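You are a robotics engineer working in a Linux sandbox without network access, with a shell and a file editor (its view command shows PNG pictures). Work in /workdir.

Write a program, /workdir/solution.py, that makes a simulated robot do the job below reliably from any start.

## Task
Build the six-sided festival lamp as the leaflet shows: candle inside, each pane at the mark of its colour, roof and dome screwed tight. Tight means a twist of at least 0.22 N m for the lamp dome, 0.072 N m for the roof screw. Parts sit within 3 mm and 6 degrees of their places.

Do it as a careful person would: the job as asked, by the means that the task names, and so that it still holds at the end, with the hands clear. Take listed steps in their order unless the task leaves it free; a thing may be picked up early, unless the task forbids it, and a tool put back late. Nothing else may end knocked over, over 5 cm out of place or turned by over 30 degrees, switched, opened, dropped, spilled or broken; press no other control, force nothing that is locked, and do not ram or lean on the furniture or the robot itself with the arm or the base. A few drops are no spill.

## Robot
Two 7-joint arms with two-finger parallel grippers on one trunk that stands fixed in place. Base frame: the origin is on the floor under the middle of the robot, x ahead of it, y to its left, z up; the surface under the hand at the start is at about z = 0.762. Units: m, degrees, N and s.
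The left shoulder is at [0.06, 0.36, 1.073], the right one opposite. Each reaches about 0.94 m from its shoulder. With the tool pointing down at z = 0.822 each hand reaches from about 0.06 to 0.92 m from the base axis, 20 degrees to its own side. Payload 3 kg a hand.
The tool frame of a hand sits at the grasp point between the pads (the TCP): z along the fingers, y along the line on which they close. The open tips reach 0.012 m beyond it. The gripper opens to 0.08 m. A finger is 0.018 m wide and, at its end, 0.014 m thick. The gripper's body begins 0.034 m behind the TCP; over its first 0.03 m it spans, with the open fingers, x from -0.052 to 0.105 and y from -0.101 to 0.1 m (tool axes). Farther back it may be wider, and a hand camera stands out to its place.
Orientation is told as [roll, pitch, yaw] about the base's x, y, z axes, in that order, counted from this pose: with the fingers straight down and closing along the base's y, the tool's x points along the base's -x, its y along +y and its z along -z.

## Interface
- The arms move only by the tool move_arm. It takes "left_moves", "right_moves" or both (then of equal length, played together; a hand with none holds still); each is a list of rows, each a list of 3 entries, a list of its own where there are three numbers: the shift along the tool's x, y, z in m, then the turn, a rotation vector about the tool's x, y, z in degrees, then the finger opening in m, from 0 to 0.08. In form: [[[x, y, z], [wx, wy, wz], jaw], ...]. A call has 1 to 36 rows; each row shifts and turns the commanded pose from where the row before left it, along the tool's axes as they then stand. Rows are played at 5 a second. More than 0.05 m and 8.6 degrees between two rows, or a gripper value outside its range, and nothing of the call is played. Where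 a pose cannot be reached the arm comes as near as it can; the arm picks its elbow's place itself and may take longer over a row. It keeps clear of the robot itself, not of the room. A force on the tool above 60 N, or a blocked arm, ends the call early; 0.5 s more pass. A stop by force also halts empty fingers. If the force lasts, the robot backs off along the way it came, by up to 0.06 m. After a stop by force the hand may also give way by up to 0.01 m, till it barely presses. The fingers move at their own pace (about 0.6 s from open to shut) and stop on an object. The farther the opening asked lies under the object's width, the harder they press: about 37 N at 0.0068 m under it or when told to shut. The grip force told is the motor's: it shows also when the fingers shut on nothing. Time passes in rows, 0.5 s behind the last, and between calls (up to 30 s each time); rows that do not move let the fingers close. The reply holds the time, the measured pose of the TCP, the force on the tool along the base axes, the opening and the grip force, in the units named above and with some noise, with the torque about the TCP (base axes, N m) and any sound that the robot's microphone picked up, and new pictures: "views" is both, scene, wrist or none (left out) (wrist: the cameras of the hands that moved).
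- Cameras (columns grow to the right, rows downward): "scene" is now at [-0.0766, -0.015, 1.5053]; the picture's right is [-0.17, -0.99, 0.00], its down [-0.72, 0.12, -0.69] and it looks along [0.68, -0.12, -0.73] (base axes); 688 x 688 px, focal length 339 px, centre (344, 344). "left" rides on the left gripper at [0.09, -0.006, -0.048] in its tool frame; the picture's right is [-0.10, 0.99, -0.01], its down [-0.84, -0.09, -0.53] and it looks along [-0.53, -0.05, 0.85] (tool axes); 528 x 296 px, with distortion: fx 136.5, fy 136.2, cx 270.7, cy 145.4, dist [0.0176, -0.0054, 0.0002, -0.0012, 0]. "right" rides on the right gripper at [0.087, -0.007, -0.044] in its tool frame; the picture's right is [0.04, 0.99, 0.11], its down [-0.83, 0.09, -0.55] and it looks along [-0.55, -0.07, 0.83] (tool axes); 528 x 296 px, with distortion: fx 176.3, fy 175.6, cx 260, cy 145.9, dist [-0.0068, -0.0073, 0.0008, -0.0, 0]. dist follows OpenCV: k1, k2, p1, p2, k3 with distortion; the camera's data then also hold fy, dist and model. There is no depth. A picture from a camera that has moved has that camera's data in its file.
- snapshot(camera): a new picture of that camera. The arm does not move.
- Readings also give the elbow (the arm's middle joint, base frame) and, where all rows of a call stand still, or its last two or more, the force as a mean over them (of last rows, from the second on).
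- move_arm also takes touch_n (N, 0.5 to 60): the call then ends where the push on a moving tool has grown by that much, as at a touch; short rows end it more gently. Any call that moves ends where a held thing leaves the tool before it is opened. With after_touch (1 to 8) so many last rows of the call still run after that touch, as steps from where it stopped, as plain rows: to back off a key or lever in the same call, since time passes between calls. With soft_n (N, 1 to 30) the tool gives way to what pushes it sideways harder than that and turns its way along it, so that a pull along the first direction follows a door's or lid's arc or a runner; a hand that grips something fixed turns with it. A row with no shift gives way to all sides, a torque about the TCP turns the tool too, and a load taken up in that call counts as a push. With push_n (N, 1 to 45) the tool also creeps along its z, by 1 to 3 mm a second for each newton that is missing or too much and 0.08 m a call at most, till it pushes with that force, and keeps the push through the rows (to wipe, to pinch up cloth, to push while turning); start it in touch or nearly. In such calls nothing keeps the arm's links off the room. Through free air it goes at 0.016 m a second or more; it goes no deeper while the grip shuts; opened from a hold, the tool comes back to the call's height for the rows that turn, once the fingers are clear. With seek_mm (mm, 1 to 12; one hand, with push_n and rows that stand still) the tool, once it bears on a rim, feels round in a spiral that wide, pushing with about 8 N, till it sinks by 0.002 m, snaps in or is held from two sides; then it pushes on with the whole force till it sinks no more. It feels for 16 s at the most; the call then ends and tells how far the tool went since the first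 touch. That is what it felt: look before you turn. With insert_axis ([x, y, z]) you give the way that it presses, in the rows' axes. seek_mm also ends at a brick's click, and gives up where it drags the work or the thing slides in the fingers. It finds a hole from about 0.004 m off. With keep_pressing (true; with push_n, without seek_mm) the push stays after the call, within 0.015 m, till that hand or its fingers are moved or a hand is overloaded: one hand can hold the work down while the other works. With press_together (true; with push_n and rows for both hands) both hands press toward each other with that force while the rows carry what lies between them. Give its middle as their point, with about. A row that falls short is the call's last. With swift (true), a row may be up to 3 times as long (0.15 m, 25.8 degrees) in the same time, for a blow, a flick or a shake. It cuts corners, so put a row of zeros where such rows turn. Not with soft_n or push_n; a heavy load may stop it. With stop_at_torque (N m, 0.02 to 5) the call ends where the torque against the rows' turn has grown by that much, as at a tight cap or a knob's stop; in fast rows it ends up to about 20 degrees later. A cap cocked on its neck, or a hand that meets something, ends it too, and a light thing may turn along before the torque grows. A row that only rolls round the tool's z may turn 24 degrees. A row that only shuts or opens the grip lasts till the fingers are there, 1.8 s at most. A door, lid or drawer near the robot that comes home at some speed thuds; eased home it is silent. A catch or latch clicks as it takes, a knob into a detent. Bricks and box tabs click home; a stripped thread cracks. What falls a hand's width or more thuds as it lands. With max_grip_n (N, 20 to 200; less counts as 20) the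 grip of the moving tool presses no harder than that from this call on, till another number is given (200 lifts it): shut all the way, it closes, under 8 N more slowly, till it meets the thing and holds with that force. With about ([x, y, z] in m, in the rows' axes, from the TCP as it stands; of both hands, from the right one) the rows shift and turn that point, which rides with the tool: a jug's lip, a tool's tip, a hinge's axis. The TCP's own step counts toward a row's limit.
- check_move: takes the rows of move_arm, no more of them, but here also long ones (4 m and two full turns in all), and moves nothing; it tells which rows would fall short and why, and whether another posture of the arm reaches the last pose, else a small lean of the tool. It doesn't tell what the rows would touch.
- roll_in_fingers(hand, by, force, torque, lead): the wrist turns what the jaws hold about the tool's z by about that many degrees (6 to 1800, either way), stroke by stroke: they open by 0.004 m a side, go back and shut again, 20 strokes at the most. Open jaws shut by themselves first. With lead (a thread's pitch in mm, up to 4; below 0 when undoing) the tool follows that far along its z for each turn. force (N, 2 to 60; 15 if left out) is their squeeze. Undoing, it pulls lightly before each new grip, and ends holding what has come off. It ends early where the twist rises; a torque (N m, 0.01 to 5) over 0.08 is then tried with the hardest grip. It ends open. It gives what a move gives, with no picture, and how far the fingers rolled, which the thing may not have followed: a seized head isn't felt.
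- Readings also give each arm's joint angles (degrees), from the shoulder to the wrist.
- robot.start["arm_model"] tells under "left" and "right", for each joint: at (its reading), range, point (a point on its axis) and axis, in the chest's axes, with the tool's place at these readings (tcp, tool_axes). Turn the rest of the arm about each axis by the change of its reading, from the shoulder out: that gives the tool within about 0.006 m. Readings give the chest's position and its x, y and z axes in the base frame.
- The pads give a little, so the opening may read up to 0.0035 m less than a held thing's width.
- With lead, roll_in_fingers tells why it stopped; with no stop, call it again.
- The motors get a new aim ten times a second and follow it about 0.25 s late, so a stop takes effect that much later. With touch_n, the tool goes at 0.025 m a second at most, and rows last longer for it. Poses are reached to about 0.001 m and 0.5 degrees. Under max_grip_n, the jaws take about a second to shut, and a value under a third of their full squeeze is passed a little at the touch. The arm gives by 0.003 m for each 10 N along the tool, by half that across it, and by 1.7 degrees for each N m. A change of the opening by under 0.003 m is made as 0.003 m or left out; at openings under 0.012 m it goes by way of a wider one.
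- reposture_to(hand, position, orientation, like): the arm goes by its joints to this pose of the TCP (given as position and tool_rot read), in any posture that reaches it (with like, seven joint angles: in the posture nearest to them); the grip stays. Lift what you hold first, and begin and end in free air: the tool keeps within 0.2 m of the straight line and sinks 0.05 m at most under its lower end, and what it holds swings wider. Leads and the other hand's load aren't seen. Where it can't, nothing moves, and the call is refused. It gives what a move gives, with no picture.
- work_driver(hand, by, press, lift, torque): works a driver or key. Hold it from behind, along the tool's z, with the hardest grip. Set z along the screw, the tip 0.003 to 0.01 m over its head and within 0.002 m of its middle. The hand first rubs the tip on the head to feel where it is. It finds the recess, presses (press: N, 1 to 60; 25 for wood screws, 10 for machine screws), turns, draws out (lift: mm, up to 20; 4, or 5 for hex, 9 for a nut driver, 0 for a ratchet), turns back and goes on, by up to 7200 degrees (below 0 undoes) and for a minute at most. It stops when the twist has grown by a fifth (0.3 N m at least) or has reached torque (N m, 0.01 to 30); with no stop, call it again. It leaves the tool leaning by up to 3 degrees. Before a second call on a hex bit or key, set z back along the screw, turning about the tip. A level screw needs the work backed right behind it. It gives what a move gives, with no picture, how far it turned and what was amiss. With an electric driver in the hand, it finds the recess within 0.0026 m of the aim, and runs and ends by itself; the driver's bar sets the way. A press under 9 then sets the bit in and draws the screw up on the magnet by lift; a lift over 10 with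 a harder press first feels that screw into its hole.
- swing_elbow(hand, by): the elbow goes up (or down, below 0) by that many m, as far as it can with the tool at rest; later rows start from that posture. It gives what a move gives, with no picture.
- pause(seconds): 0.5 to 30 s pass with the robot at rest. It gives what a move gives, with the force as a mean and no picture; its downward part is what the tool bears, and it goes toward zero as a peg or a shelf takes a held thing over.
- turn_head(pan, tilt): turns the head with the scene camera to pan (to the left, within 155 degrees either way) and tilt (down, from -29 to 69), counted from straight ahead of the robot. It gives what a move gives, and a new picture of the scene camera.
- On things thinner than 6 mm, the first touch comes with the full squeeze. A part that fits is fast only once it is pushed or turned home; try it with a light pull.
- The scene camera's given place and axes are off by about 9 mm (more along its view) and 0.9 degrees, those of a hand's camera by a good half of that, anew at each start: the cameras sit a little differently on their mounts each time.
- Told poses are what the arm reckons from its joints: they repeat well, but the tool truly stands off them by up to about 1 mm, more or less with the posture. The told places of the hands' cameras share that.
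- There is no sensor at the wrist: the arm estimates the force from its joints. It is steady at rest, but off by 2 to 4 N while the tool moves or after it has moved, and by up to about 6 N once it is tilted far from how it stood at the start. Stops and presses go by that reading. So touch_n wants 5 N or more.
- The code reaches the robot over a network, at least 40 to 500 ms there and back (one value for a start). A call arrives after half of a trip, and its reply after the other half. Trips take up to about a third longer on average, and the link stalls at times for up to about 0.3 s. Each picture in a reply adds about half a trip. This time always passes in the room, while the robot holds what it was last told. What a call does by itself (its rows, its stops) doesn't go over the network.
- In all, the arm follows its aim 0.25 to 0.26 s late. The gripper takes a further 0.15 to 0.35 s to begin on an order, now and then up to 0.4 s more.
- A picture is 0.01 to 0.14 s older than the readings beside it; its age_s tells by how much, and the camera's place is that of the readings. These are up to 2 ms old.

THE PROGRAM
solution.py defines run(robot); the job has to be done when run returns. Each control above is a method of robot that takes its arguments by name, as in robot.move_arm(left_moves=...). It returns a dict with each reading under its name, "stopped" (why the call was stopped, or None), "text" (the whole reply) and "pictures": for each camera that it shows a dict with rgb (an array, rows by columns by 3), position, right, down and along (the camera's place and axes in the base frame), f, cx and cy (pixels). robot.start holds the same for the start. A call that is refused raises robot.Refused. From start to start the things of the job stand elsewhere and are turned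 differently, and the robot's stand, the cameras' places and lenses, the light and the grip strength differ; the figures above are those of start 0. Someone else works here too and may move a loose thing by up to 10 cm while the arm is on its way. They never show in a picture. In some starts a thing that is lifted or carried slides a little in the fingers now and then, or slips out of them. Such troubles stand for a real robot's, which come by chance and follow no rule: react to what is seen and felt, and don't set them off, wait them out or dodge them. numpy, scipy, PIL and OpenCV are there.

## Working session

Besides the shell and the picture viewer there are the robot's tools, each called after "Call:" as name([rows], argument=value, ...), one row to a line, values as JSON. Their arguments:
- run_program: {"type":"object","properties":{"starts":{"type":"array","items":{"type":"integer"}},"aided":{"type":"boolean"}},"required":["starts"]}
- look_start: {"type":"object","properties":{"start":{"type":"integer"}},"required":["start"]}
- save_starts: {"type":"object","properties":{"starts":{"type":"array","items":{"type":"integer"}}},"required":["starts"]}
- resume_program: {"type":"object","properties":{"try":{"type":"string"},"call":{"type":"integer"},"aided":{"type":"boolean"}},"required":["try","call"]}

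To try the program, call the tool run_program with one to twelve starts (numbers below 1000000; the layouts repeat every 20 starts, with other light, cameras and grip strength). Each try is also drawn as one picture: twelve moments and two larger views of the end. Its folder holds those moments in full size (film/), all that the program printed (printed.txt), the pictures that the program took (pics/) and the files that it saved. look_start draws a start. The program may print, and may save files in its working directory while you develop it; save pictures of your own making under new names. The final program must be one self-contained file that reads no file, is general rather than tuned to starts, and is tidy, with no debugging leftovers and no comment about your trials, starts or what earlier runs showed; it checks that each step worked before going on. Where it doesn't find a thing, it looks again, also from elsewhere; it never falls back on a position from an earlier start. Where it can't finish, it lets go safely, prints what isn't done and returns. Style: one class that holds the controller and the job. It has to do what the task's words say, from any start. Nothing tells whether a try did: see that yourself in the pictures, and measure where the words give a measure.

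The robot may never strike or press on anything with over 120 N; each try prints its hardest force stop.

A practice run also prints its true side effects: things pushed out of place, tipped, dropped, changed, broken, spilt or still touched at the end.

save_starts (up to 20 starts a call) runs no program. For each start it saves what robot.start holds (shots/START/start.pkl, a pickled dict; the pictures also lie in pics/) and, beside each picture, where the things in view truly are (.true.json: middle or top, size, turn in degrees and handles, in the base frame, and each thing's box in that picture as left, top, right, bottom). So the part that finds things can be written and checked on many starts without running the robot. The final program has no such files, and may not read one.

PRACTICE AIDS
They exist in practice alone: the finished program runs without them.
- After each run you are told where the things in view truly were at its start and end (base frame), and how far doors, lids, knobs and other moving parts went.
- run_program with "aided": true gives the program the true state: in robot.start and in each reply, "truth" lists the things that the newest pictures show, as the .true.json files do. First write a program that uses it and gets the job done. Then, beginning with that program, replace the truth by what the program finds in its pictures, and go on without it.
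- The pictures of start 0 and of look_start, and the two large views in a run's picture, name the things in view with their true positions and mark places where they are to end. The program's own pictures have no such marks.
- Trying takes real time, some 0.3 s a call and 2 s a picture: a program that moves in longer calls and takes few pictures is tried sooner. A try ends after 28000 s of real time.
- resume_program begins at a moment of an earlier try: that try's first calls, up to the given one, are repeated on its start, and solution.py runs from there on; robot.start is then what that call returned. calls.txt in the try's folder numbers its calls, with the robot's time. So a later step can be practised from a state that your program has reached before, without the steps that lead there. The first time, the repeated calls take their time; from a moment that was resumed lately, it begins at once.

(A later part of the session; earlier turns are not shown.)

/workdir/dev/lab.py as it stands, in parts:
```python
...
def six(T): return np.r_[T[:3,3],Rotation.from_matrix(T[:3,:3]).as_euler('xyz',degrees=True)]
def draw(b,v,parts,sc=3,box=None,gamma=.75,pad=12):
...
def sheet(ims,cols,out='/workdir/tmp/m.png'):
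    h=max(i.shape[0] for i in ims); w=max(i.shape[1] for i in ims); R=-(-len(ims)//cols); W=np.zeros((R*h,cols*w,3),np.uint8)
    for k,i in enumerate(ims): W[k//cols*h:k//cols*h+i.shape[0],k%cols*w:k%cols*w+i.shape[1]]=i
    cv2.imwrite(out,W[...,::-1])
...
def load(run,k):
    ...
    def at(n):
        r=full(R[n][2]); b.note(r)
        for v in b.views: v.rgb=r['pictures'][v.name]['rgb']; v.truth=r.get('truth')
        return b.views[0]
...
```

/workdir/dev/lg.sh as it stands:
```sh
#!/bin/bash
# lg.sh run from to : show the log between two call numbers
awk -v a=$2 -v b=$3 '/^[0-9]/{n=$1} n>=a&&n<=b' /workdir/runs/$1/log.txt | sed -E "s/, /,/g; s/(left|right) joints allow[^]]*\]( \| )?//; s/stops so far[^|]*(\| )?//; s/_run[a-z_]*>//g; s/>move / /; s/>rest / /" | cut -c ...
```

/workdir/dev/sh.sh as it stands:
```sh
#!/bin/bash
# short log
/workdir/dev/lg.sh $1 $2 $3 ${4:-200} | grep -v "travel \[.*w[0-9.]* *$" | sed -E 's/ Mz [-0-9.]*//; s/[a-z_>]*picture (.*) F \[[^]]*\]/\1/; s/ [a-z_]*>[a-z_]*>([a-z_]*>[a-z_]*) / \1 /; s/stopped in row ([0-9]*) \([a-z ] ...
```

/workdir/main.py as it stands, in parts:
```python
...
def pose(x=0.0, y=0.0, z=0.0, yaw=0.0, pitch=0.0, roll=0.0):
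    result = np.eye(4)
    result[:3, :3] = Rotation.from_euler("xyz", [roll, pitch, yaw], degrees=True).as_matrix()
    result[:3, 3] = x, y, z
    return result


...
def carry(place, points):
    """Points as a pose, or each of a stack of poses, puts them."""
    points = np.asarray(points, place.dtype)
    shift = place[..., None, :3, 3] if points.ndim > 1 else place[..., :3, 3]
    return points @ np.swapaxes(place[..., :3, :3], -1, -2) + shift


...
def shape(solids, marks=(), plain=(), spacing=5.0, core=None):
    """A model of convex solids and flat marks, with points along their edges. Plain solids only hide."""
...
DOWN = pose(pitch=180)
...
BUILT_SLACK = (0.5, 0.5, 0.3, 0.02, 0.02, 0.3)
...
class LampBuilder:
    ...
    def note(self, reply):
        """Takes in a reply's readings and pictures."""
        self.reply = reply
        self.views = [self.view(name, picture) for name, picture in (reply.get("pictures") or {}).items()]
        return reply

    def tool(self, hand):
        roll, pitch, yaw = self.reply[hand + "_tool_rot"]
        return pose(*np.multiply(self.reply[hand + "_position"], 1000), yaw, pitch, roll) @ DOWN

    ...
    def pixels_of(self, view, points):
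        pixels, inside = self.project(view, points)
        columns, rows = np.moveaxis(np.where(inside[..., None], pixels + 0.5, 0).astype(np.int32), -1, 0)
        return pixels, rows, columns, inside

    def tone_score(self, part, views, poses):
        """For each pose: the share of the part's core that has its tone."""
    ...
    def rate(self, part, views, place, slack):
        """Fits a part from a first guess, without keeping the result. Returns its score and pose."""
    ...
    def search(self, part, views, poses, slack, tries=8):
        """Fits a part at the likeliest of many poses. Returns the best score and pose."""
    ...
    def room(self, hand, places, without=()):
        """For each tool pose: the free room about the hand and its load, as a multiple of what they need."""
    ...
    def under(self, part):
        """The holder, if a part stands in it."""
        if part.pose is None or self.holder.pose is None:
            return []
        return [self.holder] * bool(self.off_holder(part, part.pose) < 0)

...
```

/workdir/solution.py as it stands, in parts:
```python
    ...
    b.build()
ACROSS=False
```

Call:
resume_program(try="052_start96", call=97)

```text
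start 96: the program ran to its end; ended at 560 s after 160 calls; force stops 0; side effects: none; picture: runs/054_start96/film.png
truly, at the start (base frame, m): yellow mosaic pane middle [0.549, 0.206, 0.846], turned 18.0 degrees; blue mosaic pane middle [0.622, 0.205, 0.846], turned -178.0 degrees; red mosaic pane middle [0.532, 0.319, 0.846], turned -167.0 degrees; yellow mosaic pane middle [0.442, 0.315, 0.846], turned 148.0 degrees; blue mosaic pane middle [0.636, 0.325, 0.846], turned 14.0 degrees; red mosaic pane middle [0.447, 0.195, 0.846], turned -162.0 degrees; battery candle middle [0.493, -0.146, 0.842], turned 56.0 degrees; lamp roof middle [0.483, -0.281, 0.813], turned -122.0 degrees; lamp dome middle [0.598, -0.138, 0.829], turned 2.0 degrees; electric cross screwdriver middle [0.641, -0.303, 0.953], turned -88.0 degrees; way bar (green end pushed in: it drives in; red: o middle [0.637, -0.303, 0.903], slid to 0.005 (shut -0.005, open 0.005); electric cross screwdriver shaft middle [0.642, -0.302, 0.849], turned to -0.0 degrees (shut 0.0, open 360.0); tool block middle [0.642, -0.302, 0.829], turned -88.0 degrees; lamp frame middle [0.564, 0.03, 0.855], turned -88.0 degrees; lamp board middle [0.544, 0.029, 0.798], turned -88.0 degrees; festival lamp leaflet middle [0.845, -0.018, 0.925], turned -90.0 degrees
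truly, at the end (base frame, m): yellow mosaic pane middle [0.621, 0.032, 0.862], turned 92.0 degrees; blue mosaic pane middle [0.538, -0.021, 0.862], turned 152.0 degrees; red mosaic pane middle [0.595, -0.018, 0.862], turned -148.0 degrees; yellow mosaic pane middle [0.507, 0.027, 0.862], turned 92.0 degrees; blue mosaic pane middle [0.59, 0.081, 0.862], turned 152.0 degrees; red mosaic pane middle [0.534, 0.079, 0.862], turned 32.0 degrees; battery candle middle [0.565, 0.029, 0.858], turned 59.0 degrees; lamp roof middle [0.483, -0.281, 0.813], turned -122.0 degrees; roof screw middle [0.424, -0.106, 0.81], turned -62.0 degrees; lamp dome middle [0.598, -0.138, 0.829], turned 2.0 degrees; electric cross screwdriver middle [0.641, -0.303, 0.953], turned -88.0 degrees
truly, parts that move: way bar (green end pushed in: it drives in; red: o slides from -5 (shut) to 5 (open) mm: 5 at the start, 5 to 5 on the way, 5 at the end; electric cross screwdriver shaft turns from 0 (shut) to 360 (open) degrees: -0 at the start, -0 to -0 on the way, -0 at the end
[257] The lamp is built.
[257] sim 560s real 509s
```

```bash
cd /workdir && sed -i 's/^ACROSS=False/ACROSS=True/' solution.py; grep -n "60 N\|force\b\|blocked" runs/052_start90/log.txt | cut -c1-420 | head; cat runs/052_start90/printed.txt; echo; cat runs/052_start98/printed.txt; grep "===" runs/052_start98/log.txt | tr '\n' ' '
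```

```text
382:335 t622 r stand_screw>lower>lift>lift [627.9, 65.9, 877.4] [0.2, 4.7, 89.5] F [-4.3, -2.2, 0.0] Mz 0.03 w7.2  stopped in row 6 (right hand): the force on the tool passed its limit at 60 N (the readings are from after the stop); the commanded pose is now the measured one
[41] Trouble with the candle: the right arm was stopped: stopped in row 6 (right hand): the held thing left the tool; the commanded pose is now the measured one
[43] Trouble with the candle: the candle slipped out of the fingers
[464] The lamp is built.
[464] sim 1025s real 1592s

[397] Trouble with starting screw 2: the screw doesn't go into its place
[478] Trouble with starting screw 2: the screw doesn't go into its place
[630] The lamp is built.
[630] sim 1282s real 1801s
=== 0 finding the parts (call 0) === 1 the candle (call 32) === 2 pane 1 (call 55) === 3 pane 2 (call 85) === 4 pane 3 (call 117) === 5 pane 4 (call 143) === 6 pane 5 (call 172) === 7 pane 6 (call 201) === 8 checking the frame (call 227) === 9 the roof (call 234) === 10 starting screw 1 (call 254) === 11 starting screw 2 (call 297) === 12 tightening screw 1 (call 532) === 13 tightening screw 2 (call 555) === 14 putting the screwdriver back (call 563) === 15 the dome (call 588) === 16 tightening the dome (call 607) === 17 checking the dome (call 623) 
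```

Call:
resume_program(try="052_start96", call=97)

```text
start 96: the program ran to its end; ended at 623 s after 204 calls; force stops 0; side effects: none; picture: runs/055_start96/film.png
truly, at the start (base frame, m): yellow mosaic pane middle [0.549, 0.206, 0.846], turned 18.0 degrees; blue mosaic pane middle [0.622, 0.205, 0.846], turned -178.0 degrees; red mosaic pane middle [0.532, 0.319, 0.846], turned -167.0 degrees; yellow mosaic pane middle [0.442, 0.315, 0.846], turned 148.0 degrees; blue mosaic pane middle [0.636, 0.325, 0.846], turned 14.0 degrees; red mosaic pane middle [0.447, 0.195, 0.846], turned -162.0 degrees; battery candle middle [0.493, -0.146, 0.842], turned 56.0 degrees; lamp roof middle [0.483, -0.281, 0.813], turned -122.0 degrees; lamp dome middle [0.598, -0.138, 0.829], turned 2.0 degrees; electric cross screwdriver middle [0.641, -0.303, 0.953], turned -88.0 degrees; way bar (green end pushed in: it drives in; red: o middle [0.637, -0.303, 0.903], slid to 0.005 (shut -0.005, open 0.005); electric cross screwdriver shaft middle [0.642, -0.302, 0.849], turned to -0.0 degrees (shut 0.0, open 360.0); tool block middle [0.642, -0.302, 0.829], turned -88.0 degrees; lamp frame middle [0.564, 0.03, 0.855], turned -88.0 degrees; lamp board middle [0.544, 0.029, 0.798], turned -88.0 degrees; festival lamp leaflet middle [0.845, -0.018, 0.925], turned -90.0 degrees
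truly, at the end (base frame, m): yellow mosaic pane middle [0.566, 0.246, 0.804], turned 2.0 degrees; blue mosaic pane middle [0.538, -0.021, 0.862], turned 152.0 degrees; red mosaic pane middle [0.594, -0.019, 0.862], turned 32.0 degrees; yellow mosaic pane middle [0.507, 0.027, 0.862], turned 92.0 degrees; blue mosaic pane middle [0.59, 0.081, 0.862], turned 152.0 degrees; red mosaic pane middle [0.534, 0.078, 0.862], turned -148.0 degrees; battery candle middle [0.565, 0.029, 0.858], turned 59.0 degrees; lamp roof middle [0.483, -0.281, 0.813], turned -122.0 degrees; lamp dome middle [0.598, -0.138, 0.829], turned 2.0 degrees; electric cross screwdriver middle [0.641, -0.303, 0.953], turned -88.0 degrees
truly, parts that move: way bar (green end pushed in: it drives in; red: o slides from -5 (shut) to 5 (open) mm: 5 at the start, 5 to 5 on the way, 5 at the end; electric cross screwdriver shaft turns from 0 (shut) to 360 (open) degrees: -0 at the start, -0 to -0 on the way, -0 at the end
[231] Trouble with pane 6: the right hand doesn't reach
[240] Trouble with pane 6: the right hand doesn't reach
[249] Trouble with pane 6: the right hand doesn't reach
[258] Trouble with pane 6: the right hand doesn't reach
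[267] Trouble with pane 6: the right hand doesn't reach
[276] Trouble with pane 6: the right hand doesn't reach
[285] Trouble with pane 6: the right hand doesn't reach
[294] Trouble with pane 6: the right hand doesn't reach
[301] Not done: pane 6, checking the frame
[301] sim 623s real 563s
```

```bash
cd /workdir && dev/sh.sh 055_start96 208 232 230 | head -50; echo; dev/sh.sh 052_start90 318 345 190 | grep -v "^[0-9]* t[0-9]* [rl] \["
```

```text
208 t447 l experiment>fit_pane>thread [594.7,-18.8,910.7] [0.1,0.5,32.0] F [-1.8,0.3,0.8] w4.0  
209 t449 l experiment>fit_pane>thread [594.5,-18.5,903.6] [-0.2,0.5,31.6] F [1.4,0.4,1.8] w4.0  r7 TOUCH
210 t450 l let_go>grip [595.4,-18.6,903.7] [-0.2,0.5,31.6] F [1.0,0.1,1.3] w22.0  
211 t452 l lift>lift [595.1,-18.2,942.9] [-0.1,0.5,31.6] F [0.4,-0.4,0.8] w22.0  
213 t455 l [584.6,-1.6,958.3] [-0.6,-0.1,-8.3] w22.0 PIC 
=== 7 pane 6 (call 213)
216 t460 l [531.1,196.3,947.6] [17.2,18.5,-44.6] w60.1 PIC 
218 t463 l [549.8,203.0,884.0] [0.8,24.9,-87.5] w60.1 PIC 
    search yellow pane  True [0.91,0.8] [550.8,192.7,796.0,39.3,-0.1,-177.6] 
219 t465 l take>settle [550.0,205.9,879.2] [-0.2,24.9,-87.6] F [-0.1,-0.2,0.3] w60.1  
220 t469 l take_fallen>take [549.3,222.3,843.9] [-0.2,24.4,-87.6] F [0.0,-1.4,1.4] w60.1  
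221 t471 l take>grip [549.6,222.1,844.0] [-0.1,24.4,-87.6] F [0.3,-1.3,1.7] w49.7  
222 t473 l lift>lift [548.9,221.7,919.0] [-0.1,24.4,-87.6] F [0.5,1.4,-0.1] w49.7  
224 t478 l [430.7,30.4,1082.2] [0.4,-70.5,-90.6] w49.7 PIC 
    search yellow pane HELD False [0.16,0.45] [46.7,0.0,-14.4,-64.0,-0.0,90.0] 
227 t486 r [429.7,-56.4,1128.7] [37.7,-27.3,30.3] w22.0 PIC 
229 t490 r [431.0,-32.4,1132.0] [45.7,-0.1,-0.2] w22.0 PIC 
    search yellow pane  True [0.55,0.68] [491.4,10.7,794.5,22.1,1.8,-85.5] 
230 check right hand would fall short: row 8 (row 8: the arm would meet the other arm; short by 0.076 m and 0.0 degrees; no clear posture reaches the last pose 
231 check right hand would fall short: row 8 (row 8: the arm would meet the other arm; short by 0.081 m and 0.0 degrees; no clear posture reaches the last pose 
!!! Trouble with pane 6: the right hand doesn't reach

318 t601 r take_by_top>take [482.9,-161.4,764.2] [-0.1,-0.2,89.8] F [-1.7,-0.6,0.6] w14.4  
319 t602 r take>grip [482.9,-161.4,764.5] [-0.1,-0.2,89.8] F [-1.9,-0.6,1.1] w7.2  
320 t604 r lift>lift [482.4,-161.5,838.9] [-0.1,-0.2,89.8] F [0.2,0.4,-1.7] w7.2  
    search screw HELD True [0.26,0.62] [-1.1,0.2,23.3,177.8,3.9,149.9] 
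    search roof  True [0.96,0.84] [630.1,-2.2,849.3,-0.0,0.1,179.7] 
326 t612 r bring>settle [631.3,63.7,886.7] [-0.2,4.6,89.8] F [-1.7,-1.6,0.1] w7.2  
327 t613 r bring>settle [630.8,65.4,886.7] [-0.2,4.6,89.9] F [-1.4,-1.5,-0.2] w7.2  
328 t614 r bring>settle [630.7,64.4,886.8] [-0.2,4.6,89.9] F [-1.7,-1.3,0.0] w7.2  
329 t616 r lift>lift [630.4,64.7,881.4] [-0.2,4.6,89.9] F [-1.3,-1.9,-0.8] w7.2  r8 TOUCH
330 t617 r lift>lift [630.4,64.5,883.4] [-0.2,4.6,89.9] F [-1.3,-2.2,-1.8] w7.2  
331 t618 r bring>settle [631.5,64.5,884.1] [-0.2,4.6,89.9] F [-1.3,-2.3,-1.7] w7.2  
332 t619 r lift>lift [631.4,64.7,881.1] [-0.2,4.6,89.9] F [-0.8,-2.2,-0.6] w7.2  r6 TOUCH
333 t620 r lift>lift [631.8,64.4,883.3] [-0.2,4.6,89.9] F [-1.2,-1.8,-1.4] w7.2  
334 t621 r bring>settle [630.7,65.5,883.6] [-0.2,4.6,89.4] F [-0.9,-2.1,-0.7] w7.2  
335 t622 r lift>lift [627.9,65.9,877.4] [0.2,4.7,89.5] F [-4.3,-2.2,0.0] w7.2  r6 the force on the tool passed its limit at 60 N (the re
336 t624 r let_go>grip [628.0,65.8,877.3] [0.3,4.7,89.4] F [-0.2,-1.3,0.2] w15.1  
337 t625 r lift>lift [629.5,65.7,902.6] [0.3,4.7,89.5] F [-0.4,-1.8,-1.2] w15.1  
339 t628 r start_screw>settle [629.7,63.5,875.3] [-0.2,-0.1,45.0] F [-0.9,0.4,-0.1] w15.1  
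340 t629 r start_screw>settle [630.7,64.5,875.1] [-0.2,-0.1,45.0] F [-0.9,0.3,-0.4] w15.1  
341 t630 r start_screw>settle [630.7,63.5,875.4] [-0.2,-0.1,45.0] F [-0.6,0.5,-0.7] w15.1  
342 t658 r start_screw [627.8,64.1,874.0] [-0.1,-0.2,44.2] F [-1.4,0.7,-1.1] w14.8  fingers rolled: 360.0 | strokes: 4
343 t659 r start_screw>grip [627.8,64.2,874.0] [-0.1,-0.2,44.2] F [-1.4,0.9,-1.1] w7.6  
344 t661 r start_screw>lift>lift [627.8,64.2,874.1] [-0.1,-0.2,44.2] F [-2.5,0.2,-1.2] w7.6  r7 TOUCH
345 t662 r start_screw>let_go>grip [627.9,64.2,874.2] [-0.1,-0.2,44.2] F [-1.4,0.6,-1.2] w14.8  
```

```bash
cd /workdir/dev && cat > t51.py <<'E'
from lab import *
b=load('055_start96',7)
V=[b.at(n-97) for n in (218,224,227,229)]
p=[q for q in b.panes if q.seat is None][0]
ims=[draw(b,V[0],[p],sc=1.2,box=np.array([0,0,528,296]))]
p.pose=pose(46.7,0,-14.4,90,0,-64); W=V[1].tool@p.pose; p.hand='left'
ims.append(draw(b,V[1],[p],sc=1.2,box=np.array([0,0,528,296])))
p.hand=None; p.pose=W
ims+=[draw(b,v,[p],sc=1.2,box=np.array([0,0,528,296])) for v in V[2:]]
sheet(ims,2)
E
python t51.py
```

```text
(no output)
```

View /workdir/tmp/m.png

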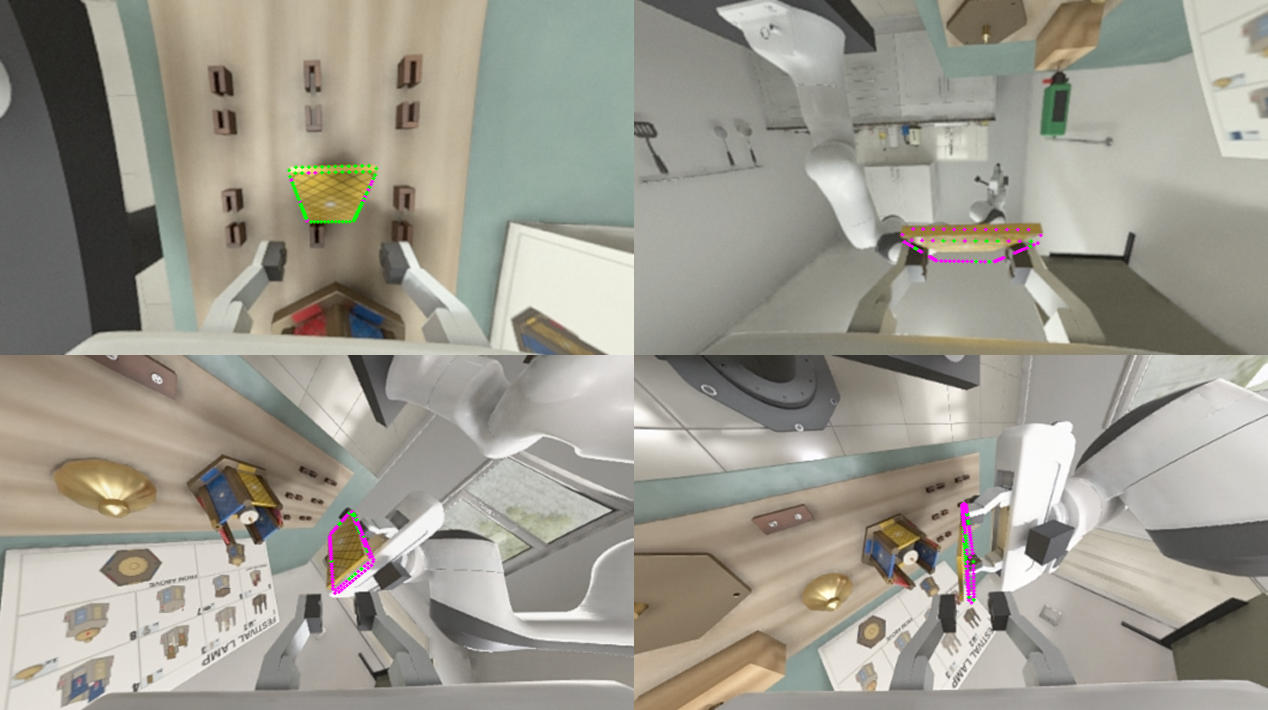

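```bash
cd /workdir && grep -H "HELD False" runs/04[3-9]_*/log.txt runs/05*/log.txt | sed 's/log.txt: *search//' | cut -c1-150 | head -20; dev/sh.sh 052_start98 297 335 190 | grep -v "^[0-9]* t[0-9]* [rl] \[" | head -40; grep -n "search" runs/052_start98/log.txt | awk -F: '$1>330' | cut -c1-140 | head -16
```

```text
runs/043_start40/ screw HELD False [0.32, 0.33] [0.0, 0.0, 21.8, -180.0, 0.0, -120.0] 
runs/043_start53/ screw HELD False [0.34, 0.35] [0.0, 0.0, 20.6, 180.0, 0.0, -105.0] 
runs/048_start61/ screw HELD False [0.4, 0.42] [0.0, -0.0, 21.4, 180.0, 0.0, -75.0] 
runs/048_start67/ screw HELD False [0.22, 0.38] [7.5, 0.0, 20.0, 180.0, 0.0, 180.0] 
runs/048_start77/ screw HELD False [0.39, 0.37] [-7.5, 0.0, 18.9, 180.0, 0.0, -90.0] 
runs/048_start77/ screw HELD False [0.32, 0.34] [-7.5, 0.0, 19.2, 180.0, 0.0, 60.0] 
runs/048_start78/ screw HELD False [0.41, 0.39] [-18.1, -0.0, 11.2, -106.0, -0.0, -90.0] 
runs/048_start79/ screw HELD False [0.31, 0.33] [0.0, 0.0, 21.8, 180.0, 0.0, -60.0] 
runs/052_start80/ screw HELD False [0.34, 0.35] [0.0, 0.0, 21.9, 180.0, -0.0, -150.0] 
runs/052_start84/ screw HELD False [0.29, 0.35] [0.0, -0.0, 20.8, 180.0, 0.0, 15.0] 
runs/052_start85/ screw HELD False [0.42, 0.42] [0.0, -0.0, 21.7, 180.0, 0.0, 150.0] 
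runs/052_start90/ screw HELD False [0.4, 0.35] [0.0, 0.0, 20.7, 180.0, 0.0, -90.0] 
runs/052_start92/ screw HELD False [0.4, 0.41] [0.0, 0.0, 20.8, 180.0, 0.0, 45.0] 
runs/052_start98/ screw HELD False [0.4, 0.4] [-10.6, 0.4, 19.2, -179.8, 15.6, 179.2] 
runs/055_start96/ yellow pane HELD False [0.16, 0.45] [46.7, 0.0, -14.4, -64.0, -0.0, 90.0] 
297 t638 r lift>lift [585.0,51.1,929.3] [-0.3,0.0,44.3] F [-1.2,0.7,1.0] w15.0  
=== 11 starting screw 2 (call 297)
    search screw  True [0.7,0.61] [423.8,-142.1,764.6,-0.0,-0.0,1.2] 
303 t649 r take>settle [416.4,-142.0,795.5] [-0.1,0.0,1.3] F [-0.2,-1.5,1.0] w15.0  
304 t652 r take_by_top>take [416.4,-142.5,784.0] [-0.1,-0.1,0.8] F [-0.3,-0.6,1.5] w15.0  
305 t655 r take>grip [416.5,-142.4,784.1] [-0.1,-0.1,0.8] F [-0.3,-1.0,1.7] w8.0  
306 t657 r lift>lift [415.9,-142.7,858.3] [-0.1,-0.1,0.8] F [-1.3,-0.2,0.7] w8.0  
    search screw HELD True [0.37,0.45] [-11.1,0.3,18.9,-179.9,17.8,179.4] 
    search roof  True [0.93,0.8] [586.4,-13.6,880.4,0.0,-0.1,1.2] 
312 t667 r bring>settle [587.3,-84.5,915.8] [-0.5,17.9,90.7] F [-0.7,-0.8,0.9] w8.0  
313 t668 r bring>settle [587.5,-84.7,916.0] [-0.5,17.7,90.7] F [-0.8,-1.0,0.7] w8.0  
314 t669 r bring>settle [588.8,-84.8,915.9] [-0.5,17.7,90.7] F [-0.4,-1.3,0.7] w8.0  
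315 t670 r bring>settle [588.0,-83.4,915.7] [-0.5,17.7,90.7] F [-1.0,-1.1,0.3] w8.0  
316 t672 r lift>lift [587.9,-83.5,910.9] [-0.5,17.7,90.7] F [-1.1,-0.8,0.8] w8.0  r7 TOUCH
317 t673 r lift>lift [587.8,-84.5,912.7] [-0.5,17.7,90.7] F [-0.7,0.2,1.1] w8.0  
318 t674 r bring>settle [588.8,-83.6,914.1] [-0.5,17.7,90.7] F [-0.2,-0.6,1.5] w8.0  
319 t675 r bring>settle [588.7,-84.3,913.9] [-0.5,17.7,90.7] F [-0.1,-1.4,0.9] w8.0  
320 t677 r lift>lift [588.9,-84.0,911.1] [-0.5,17.7,90.7] F [0.4,-1.5,2.1] w8.0  r6 TOUCH
321 t678 r lift>lift [589.0,-84.2,913.3] [-0.5,17.7,90.7] F [-0.7,-0.2,0.6] w8.0  
322 t679 r bring>settle [588.8,-83.8,913.7] [-0.2,18.1,90.4] F [-1.7,1.4,-0.1] w8.0  
323 t680 r bring>settle [588.5,-84.0,913.5] [-0.1,17.9,90.4] F [-0.9,1.0,1.2] w8.0  
324 t681 r bring>settle [588.7,-82.8,913.8] [-0.1,17.9,90.4] F [-0.6,0.1,1.2] w8.0  
325 t682 r bring>settle [588.4,-83.7,913.6] [-0.1,17.9,90.4] F [-0.5,-0.8,1.6] w8.0  
326 t684 r lift>lift [588.7,-83.2,911.0] [-0.1,17.9,90.4] F [0.1,0.4,1.8] w8.0  r6 TOUCH
327 t685 r lift>lift [588.6,-83.6,913.4] [-0.1,17.9,90.4] F [-1.1,-0.6,1.1] w8.0  
328 t686 r bring>settle [587.7,-83.3,913.3] [-0.1,17.9,90.4] F [-0.6,-0.4,1.6] w8.0  
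329 t688 r lift>lift [588.0,-83.0,910.8] [-0.1,17.9,90.4] F [-0.9,-0.4,1.1] w8.0  r6 TOUCH
330 t689 r lift>lift [587.1,-83.5,912.9] [-0.1,17.9,90.4] F [-1.4,-1.1,0.1] w8.0  
331 t690 r bring>settle [587.2,-84.0,913.7] [-0.5,17.6,90.7] F [-0.7,-0.4,1.4] w8.0  
332 t691 r bring>settle [587.1,-84.4,913.6] [-0.5,17.7,90.7] F [-1.5,-0.4,1.4] w8.0  
333 t693 r lift>lift [587.4,-84.0,910.9] [-0.4,17.7,90.7] F [-1.3,-0.4,1.4] w8.0  r5 TOUCH
334 t694 r lift>lift [587.3,-85.1,913.5] [-0.5,17.7,90.7] F [-0.1,-0.4,2.5] w8.0  
335 t694 r bring>settle [587.3,-85.1,913.5] [-0.5,17.7,90.7] F [-0.1,-0.2,2.5] w8.0  
346:    search screw  True [0.7, 0.61] [423.8, -142.1, 764.6, -0.0, -0.0, 1.2] 
355:    search screw HELD True [0.37, 0.45] [-11.1, 0.3, 18.9, -179.9, 17.8, 179.4] 
356:    search roof  True [0.93, 0.8] [586.4, -13.6, 880.4, 0.0, -0.1, 1.2] 
448:    search screw HELD True [0.44, 0.45] [-10.6, 0.4, 19.2, -179.8, 15.6, 179.2] 
449:    search roof  True [0.91, 0.79] [586.6, -14.1, 880.2, 0.0, -0.1, 1.4] 
531:    search screw HELD False [0.4, 0.4] [-10.6, 0.4, 19.2, -179.8, 15.6, 179.2] 
532:    search roof  True [0.88, 0.78] [586.7, -13.4, 880.4, 0.0, -0.1, 2.1] 
587:    search screwdriver  True [0.97, 0.84] [650.4, -325.2, 770.6, -0.9, 1.1, 0.0] 
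599:    search screwdriver HELD True [0.82, 0.81] [1.0, 1.8, 197.8, 179.8, -0.5, -89.9] 
600:    search roof  True [0.82, 0.72] [586.3, -14.9, 880.3, 0.0, -0.1, 1.9] 
612:    search screwdriver HELD True [0.85, 0.85] [1.5, 1.5, 198.1, 179.6, -0.4, -90.1] 
613:    search roof  True [0.77, 0.71] [586.6, -14.9, 880.3, 0.0, -0.1, 1.9] 
622:    search screwdriver HELD True [0.85, 0.85] [1.3, 1.1, 197.9, 179.7, -0.3, -90.1] 
623:    search tool block  True [0.8, 0.69] [649.8, -325.9, 764.2, 0.0, 0.0, 0.4] 
649:    search dome  True [0.8, 0.65] [659.4, -196.1, 764.7, -0.0, 0.0, 1.2] 
661:    search dome HELD True [0.53, 0.53] [0.5, -0.3, 55.1, -179.4, -0.6, 121.1] 
```

```bash
cd /workdir/dev && ./lg.sh 052_start98 297 312 200 | cut -c1-170; cat > t52.py <<'E'
from lab import *
b=load('052_start98',11)
b.note({**b.R[297][2],'pictures':{}})
s=b.screws[1]; print(six(s.pose), six(b.screws[0].pose), six(b.holder.pose), b.under(s)!=[], six(b.board))
b.openings['right']=15
G=list(product(s.grasps,s.shifts)); O=np.array([pose(z=s.height,yaw=y)@pose(h)@DOWN for y,h in G])
print(b.room('right',s.pose@O,[s,*b.under(s)]).reshape(24,5)[::3])
V=[b.at(n) for n in (309,311)]
s.hand='right'; ims=[]
for P in (pose(-7.5,0,19,180,0,180), pose(-11.1,.3,18.9,179.4,17.8,-179.9)):
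    s.pose=P; ims+=[draw(b,v,[s],sc=300,pad=14) for v in V]
sheet(ims,4)
E
python t52.py
```

```text
297 t638 r start_screw>let_go>lift>lift [585.0,51.1,929.3] [-0.3,0.0,44.3] F [-1.2,0.7,1.0] Mz -0.07 w15.0  
=== 11 starting screw 2 (call 297)
299 t642 r approach>picture_beside>picture_from>travel [416.4,-162.7,816.4] [0.1,-0.1,41.6] F [-1.2,0.6,1.0] Mz -0.12 w15.0  
300 t643 r approach>picture_beside>picture_from>picture [416.6,-162.4,816.2] [0.1,-0.2,41.6] F [-0.3,0.2,1.1] Mz -0.09 w15.0 PIC 
301 t646 r take_by_top>take>approach>travel [415.9,-142.3,800.8] [0.0,-0.1,1.2] F [-0.5,0.2,1.8] Mz -0.08 w15.0  
302 t647 r take_by_top>take>approach>picture [415.6,-142.0,801.1] [-0.1,-0.1,1.3] F [-0.8,-0.4,1.8] Mz -0.1 w15.0 PIC 
    search screw  True [0.7,0.61] [423.8,-142.1,764.6,-0.0,-0.0,1.2] 
303 t649 r pick>take_by_top>take>settle [416.4,-142.0,795.5] [-0.1,0.0,1.3] F [-0.2,-1.5,1.0] Mz -0.07 w15.0  
304 t652 r stand_screw>pick>take_by_top>take [416.4,-142.5,784.0] [-0.1,-0.1,0.8] F [-0.3,-0.6,1.5] Mz 0.05 w15.0  
305 t655 r pick>take_by_top>take>grip [416.5,-142.4,784.1] [-0.1,-0.1,0.8] F [-0.3,-1.0,1.7] Mz 0.07 w8.0  
306 t657 r stand_screw>pick>lift>lift [415.9,-142.7,858.3] [-0.1,-0.1,0.8] F [-1.3,-0.2,0.7] Mz -0.07 w8.0  
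308 t660 r approach>picture_beside>picture_from>travel [568.7,-87.5,941.3] [0.2,0.0,51.5] F [-1.2,-0.8,1.0] Mz -0.11 w8.0  
309 t661 r approach>picture_beside>picture_from>picture [568.5,-87.5,941.6] [0.2,0.0,51.4] F [-1.3,-0.7,0.8] Mz -0.1 w8.0 PIC 
310 t664 r stand_screw>aim>approach>travel [587.6,-87.9,927.2] [-0.1,-0.1,90.8] F [-0.6,-0.6,1.4] Mz 0.02 w8.0  
311 t665 r stand_screw>aim>approach>picture [587.6,-88.1,927.1] [-0.1,-0.1,90.7] F [-0.3,-0.4,1.7] Mz 0.0 w8.0 PIC 
    search screw HELD True [0.37,0.45] [-11.1,0.3,18.9,-179.9,17.8,179.4] 
    search roof  True [0.93,0.8] [586.4,-13.6,880.4,0.0,-0.1,1.2] 
312 t667 r stand_screw>lower>bring>settle [587.3,-84.5,915.8] [-0.5,17.9,90.7] F [-0.7,-0.8,0.9] Mz 0.03 w8.0  
[ 422.65 -141.79  764.24   -0.      0.      1.23] [585.3   51.64 884.3   -0.17  -0.27   0.43] [ 444.53 -169.08  764.44   -0.      0.      0.56] False [586.57 -14.75 764.27   0.05  -0.03   1.23]
[[-0.77 -1.75  0.22 -2.62  1.08]
 [-2.35 -2.49 -2.21 -2.51 -1.56]
 [-2.33 -2.53 -2.13 -1.65 -2.25]
 [-1.91 -0.91 -2.34 -0.03 -2.3 ]
 [-0.77 -0.27 -1.75  0.02 -2.62]
 [-2.35 -2.21 -2.49 -1.56 -2.51]
 [-2.33 -2.13 -2.53 -2.25 -1.65]
 [-1.91 -2.34 -0.91 -2.3  -0.03]]
```

View /workdir/tmp/m.png

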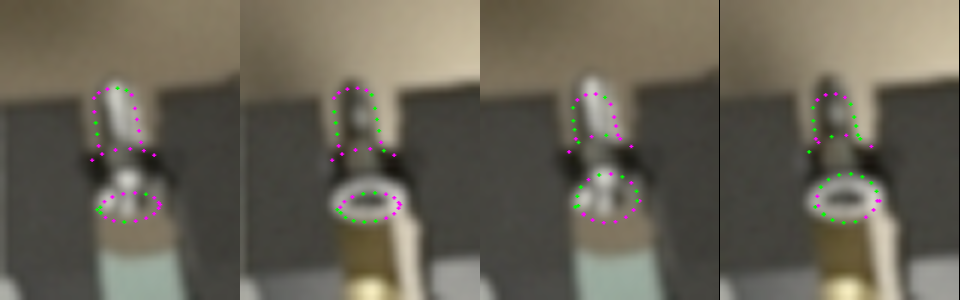

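```bash
cd /workdir && python - <<'E'
import glob,re
for f in sorted(glob.glob('runs/0[345]*/log.txt')):
    for l in open(f):
        m=re.search(r'search (.*) HELD (\w+) \[([\d.]+), ([\d.]+)\] (\[.*?\])(.*)',l)
        if m and float(m[4])>1.08*float(m[3]): print(f[5:-8],m[1],m[3],m[4],round(float(m[4])/float(m[3]),2),m[5],m[6][:45])
E
```

```text
031_start15 screw 0.27 0.59 2.19 [9.1, 0.0, 20.1, 172.8, 1.9, -75.1]  err [-1.4, 0.4, -0.1] yaw 31.1 lean 7.8/4
033_start15 screw 0.32 0.46 1.44 [-17.9, -0.5, 12.7, -106.1, 0.1, -89.6]  err [-0.8, -0.2, 0.7] yaw 16.5 lean 2.3/7
034_start16 screw 0.45 0.49 1.09 [-0.2, -0.2, 20.6, -179.4, 0.2, -105.0]  err [-0.1, -0.2, 1.1] yaw -25.4 lean 0.6/0
034_start18 screw 0.45 0.49 1.09 [0.0, -0.1, 21.1, 179.9, -0.0, -105.0]  err [-0.3, -1.6, 0.2] yaw -22.2 lean 0.1/0
034_start18 screw 0.37 0.47 1.27 [-9.2, 0.2, 19.4, -180.0, 8.0, 179.8]  err [-0.3, 1.0, -0.6] yaw 33.9 lean 7.7/3
034_start19 screw 0.44 0.5 1.14 [-0.1, -0.1, 21.6, -179.8, 0.1, -120.0]  err [-0.4, -0.1, 0.4] yaw 0.1 lean 0.4/0
034_start8 candle 0.52 0.64 1.23 [-0.1, 0.1, 80.3, -179.2, -0.1, -89.5]  err [-0.8, -1.2, -0.2] yaw 10.9 lean 0.7/0
040_start22 screw 0.34 0.37 1.09 [0.0, 0.0, 22.4, -180.0, 0.0, -135.0]  err [0.6, 0.4, -0.5] yaw -0.1 lean 0.0/0
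040_start33 yellow pane 0.7 0.79 1.13 [-0.5, 0.2, 93.9, -179.9, 0.3, 179.8]  err [0.5, 0.2, 0.3] yaw 0.1 lean 0.3/0
043_start45 screw 0.5 0.55 1.1 [0.0, 0.1, 22.6, 179.9, -0.0, -90.0]  
043_start46 screw 0.39 0.49 1.26 [4.0, -0.7, 18.2, 179.9, 0.1, -60.6]  
043_start57 yellow pane 0.8 0.88 1.1 [0.5, 0.3, 93.7, 179.8, 0.3, -0.4]  
043_start57 screw 0.49 0.57 1.16 [-5.4, 0.1, 20.7, -179.9, 6.0, 179.8]  
046_start4 candle 0.55 0.66 1.2 [0.4, 1.7, 81.0, -179.2, -1.0, -103.8]  err [-0.3, -0.2, -0.4] yaw -19.6 lean 1.9/1
048_start66 roof 0.41 0.75 1.83 [0.8, 0.1, 27.5, -179.9, -0.4, 165.1]  
048_start67 red pane 0.7 0.77 1.1 [0.4, 1.0, 93.4, 179.7, 0.2, -1.5]  
048_start67 screw 0.48 0.52 1.08 [-3.8, 0.1, 20.0, -179.6, 0.6, 44.8]  
048_start67 screw 0.22 0.38 1.73 [7.5, 0.0, 20.0, 180.0, 0.0, 180.0]  
048_start75 roof 0.37 0.74 2.0 [0.1, -0.0, 32.6, 179.8, 0.2, 119.9]  
050_start15 candle 0.62 0.7 1.13 [1.1, -0.1, 77.2, 179.8, 0.2, -89.9]  err [-0.9, -0.1, 3.3] yaw 11.9 lean 0.2/0
050_start2 candle 0.67 0.75 1.12 [1.0, -0.4, 77.4, 178.1, 0.3, -90.2]  err [0.3, 0.5, -0.6] yaw 33.9 lean 1.9/0
052_start80 screw 0.59 0.64 1.08 [-0.0, -0.1, 22.1, 180.0, 0.0, 120.0]  
052_start84 screw 0.29 0.35 1.21 [0.0, -0.0, 20.8, 180.0, 0.0, 15.0]  
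052_start85 roof 0.23 0.73 3.17 [-0.9, -0.1, 31.6, 179.9, -0.2, 104.9]  
052_start86 screw 0.56 0.66 1.18 [5.7, 0.3, 19.1, -176.2, 6.8, 30.7]  
052_start87 blue pane 0.75 0.82 1.09 [0.5, -0.1, 93.3, -179.9, 0.3, 0.1]  
052_start87 screw 0.45 0.52 1.16 [-18.0, 0.3, 9.9, -106.3, -0.0, -90.2]  
052_start90 screw 0.26 0.62 2.38 [-1.1, 0.2, 23.3, 177.8, 3.9, 149.9]  
052_start93 blue pane 0.65 0.8 1.23 [0.8, -0.3, 111.0, -179.8, 0.4, -0.3]  
052_start93 screw 0.46 0.5 1.09 [0.1, 0.5, 22.1, 179.9, -0.3, -150.0]  
052_start95 roof 0.34 0.68 2.0 [0.0, -0.2, 28.9, 180.0, -0.2, 45.0]  
052_start95 screw 0.55 0.6 1.09 [-0.1, -0.1, 21.8, 179.7, -0.2, 45.0]  
052_start97 roof 0.29 0.74 2.55 [-0.4, 0.0, 29.4, 179.9, -0.1, 165.2]  
052_start97 roof 0.33 0.77 2.33 [-0.3, 0.1, 35.5, 180.0, -0.4, 165.3]  
052_start98 screw 0.37 0.45 1.22 [-11.1, 0.3, 18.9, -179.9, 17.8, 179.4]  
055_start96 yellow pane 0.16 0.45 2.81 [46.7, 0.0, -14.4, -64.0, -0.0, 90.0]  
055_start96 yellow pane 0.19 0.53 2.79 [43.2, -1.2, -9.2, -55.6, -0.2, 88.3]  
055_start96 yellow pane 0.56 0.68 1.21 [43.2, -1.5, -9.2, -53.4, -0.2, 87.9]  
```

```bash
cd /workdir && dev/sh.sh 055_start96 232 262 230 | head -40; sed -n 1,60p src/35_find.py
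```

```text
233 t496 l [429.6,30.5,1083.9] [0.4,-71.0,-90.1] w49.7 PIC 
    search yellow pane HELD True [0.19,0.53] [43.2,-1.2,-9.2,-55.6,-0.2,88.3] 
236 t501 r [431.5,-72.8,1115.8] [46.4,-29.4,27.1] w22.0 PIC 
238 t505 r [431.4,-49.5,1122.5] [53.8,1.4,0.6] w22.0 PIC 
    search yellow pane  True [0.46,0.47] [498.2,12.4,796.0,24.9,-2.2,-104.4] 
239 check right hand would fall short: row 8 (row 8: the arm would meet the other arm; short by 0.142 m and 0.0 degrees; no clear posture reaches the last pose 
240 check right hand would fall short: row 8 (row 8: the arm would meet the other arm; short by 0.14 m and 0.0 degrees; no clear posture reaches the last pose f
!!! Trouble with pane 6: the right hand doesn't reach
242 t510 l [429.9,43.3,1084.5] [7.1,-79.5,-97.3] w49.7 PIC 
    search yellow pane HELD True [0.56,0.68] [43.2,-1.5,-9.2,-53.4,-0.2,87.9] 
245 t515 r [430.4,-57.7,1126.3] [39.6,-27.5,29.3] w22.0 PIC 
247 t519 r [429.9,-33.5,1130.8] [46.9,0.9,0.2] w22.0 PIC 
    search yellow pane  True [0.35,0.68] [491.4,12.5,794.2,22.2,1.7,-85.7] 
248 check right hand would fall short: row 8 (row 8: the arm would meet the other arm; short by 0.072 m and 0.0 degrees; no clear posture reaches the last pose 
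!!! Trouble with pane 6: the right hand doesn't reach
251 t524 l [429.8,44.0,1085.1] [15.2,-81.1,-105.2] w49.7 PIC 
    search yellow pane HELD True [0.9,0.71] [43.6,-1.4,-9.5,-52.8,-0.1,88.0] 
254 t529 r [430.1,-56.3,1129.5] [38.0,-27.6,30.1] w22.0 PIC 
256 t533 r [429.6,-31.6,1132.4] [46.0,-0.3,0.2] w22.0 PIC 
    search yellow pane  True [0.33,0.51] [499.1,28.9,794.1,23.5,-0.8,-68.0] 
!!! Trouble with pane 6: the right hand doesn't reach
260 t538 l [429.9,45.3,1086.0] [13.5,-82.2,-103.5] w49.7 PIC 
    search yellow pane HELD True [0.62,0.62] [43.8,-1.3,-9.7,-52.8,-0.1,88.1] 
    # ------------------------------------------------------------ finding things

    @staticmethod
    def tone_map(view, tone):
        """Which pixels of a view have a tone. Steel is told by a sparkle that, unlike a hole, isn't only dark."""
        if tone not in view.maps and tone == "steel":
            specks = view.image[..., 2] - cv2.medianBlur(np.uint8(view.image[..., 2]), 11)
            bright = 4 * cv2.dilate(specks, np.ones((7, 7))) > cv2.dilate(-specks, np.ones((7, 7)))
            view.maps[tone] = bright * view.sparkle > 9 * view.grain ** 2
        if tone not in view.maps:
            hsv = cv2.cvtColor(view.image / view.camera.white.astype(np.float32), cv2.COLOR_RGB2HSV)
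            hsv[..., 0] = (hsv[..., 0] + 60) % 360 - 60
            hsv[..., 2] /= np.median(hsv[..., 2])
            view.maps[tone] = ((hsv >= TONES[tone][0]) & (hsv <= TONES[tone][1])).all(2)
        return view.maps[tone]

    @staticmethod
    def edge_map(view):
        """For each of eight directions, each pixel's distance from the nearest edge that runs that way."""
        if "edges" not in view.maps:
            channel = np.hypot(*view.slopes).argmax(2)[..., None]
            dx, dy = (np.take_along_axis(slope, channel, 2)[..., 0] * 50 / view.grain for slope in view.slopes)
            edges = cv2.Canny(dx.astype(np.int16), dy.astype(np.int16), 110, 190, L2gradient=True) > 0
            way = np.arctan2(dx, -dy) * 8 / np.pi
            view.maps["edges"] = np.array([
                cv2.distanceTransform(np.uint8(~edges | (abs((way - k + 4) % 8 - 4) > 1)), cv2.DIST_L2, 3)
                for k in range(8)])
        return view.maps["edges"]

    def pixels_of(self, view, points):
        pixels, inside = self.project(view, points)
        columns, rows = np.moveaxis(np.where(inside[..., None], pixels + 0.5, 0).astype(np.int32), -1, 0)
        return pixels, rows, columns, inside

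    def tone_score(self, part, views, poses):
        """For each pose: the share of the part's core that has its tone."""
        hits = count = 0
        for view in views:
            places = np.float32(view.tool @ poses if part.hand else poses)
            _, rows, columns, inside = self.pixels_of(view, carry(places, part.shape.core))
            if len(poses) == 1:
                inside = self.in_sight(view, carry(places[0], part.shape.core), without=part)[None]
            hits = hits + (self.tone_map(view, part.tone)[rows, columns] & inside).sum(1)
            count = count + inside.sum(1)
        return hits / (count + 2)

    def edge_score(self, part, views, poses, blur):
        """For each pose: how well the part's outline lies, within a blur in mm, on edges of its direction."""
        hits, count = np.zeros((2, len(poses)))
        for view in views:
            places = np.float32(view.tool @ poses if part.hand else poses)
            eyes = np.einsum("nji,nj->ni", places[:, :3, :3], (view.tool @ view.camera.mount - places)[:, :3, 3])
            aspects = np.round(3 * unit(eyes - part.shape.core.mean(0))) @ [1, 7, 49]
            for aspect in np.unique(aspects):
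                group = np.flatnonzero(aspects == aspect)
                shown = thinned(self.facing(part.shape, eyes[group].mean(0)), 48)
                points, tangents = part.shape.points[shown], part.shape.tangents[shown]
                for some in np.array_split(group, 1 + len(group) // 5000):
                    pixels, rows, columns, inside = self.pixels_of(view, carry(places[some], points))
                    along = self.project(view, carry(places[some], points + tangents))[0] - pixels
```

```bash
cd /workdir/dev && cat > t51.py <<'E'
from lab import *
b=load('055_start96',7)
V=[b.at(n-97) for n in (251,254,256)]
p=[q for q in b.panes if q.seat is None][0]
p.pose=pose(43.6,-1.4,-9.5,88,-.1,-52.8); W=V[0].tool@p.pose; p.hand='left'
ims=[draw(b,V[0],[p],sc=330,pad=20)]
p.hand=None; p.pose=W
ims+=[draw(b,v,[p],sc=330,pad=20) for v in V[1:]]
s,P=b.rate(p,V[1:],W,p.fallen_slack); print(s,six(W),six(P), b.tone_score(p,V[1:],P[None]),[b.tone_score(p,[v],P[None]) for v in V[1:]], b.rate(p,V[2:],P,BUILT_SLACK)[0])
p.pose=P
ims+=[draw(b,v,[p],sc=330,pad=20) for v in V[1:]]
sheet(ims,5)
for v in V[1:]:
    _,r,c,_=b.pixels_of(v,carry(P,p.shape.core)); hsv=cv2.cvtColor(v.image/v.camera.white.astype(np.float32),cv2.COLOR_RGB2HSV); print(np.median(hsv[r,c],axis=0),np.median(hsv[...,2]))
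E
python t51.py
```

```text
0.2847457627118644 [ 430.08   59.74 1043.49   45.87   -0.51    0.04] [ 430.35   63.93 1040.22   44.02   -0.14    3.23] [0.46] [array([0.71]), array([0.14])] 0.1557377049180328
[40.59  0.71 96.17] 141.96521
[ 61.44   0.21 127.7 ] 141.79752
```

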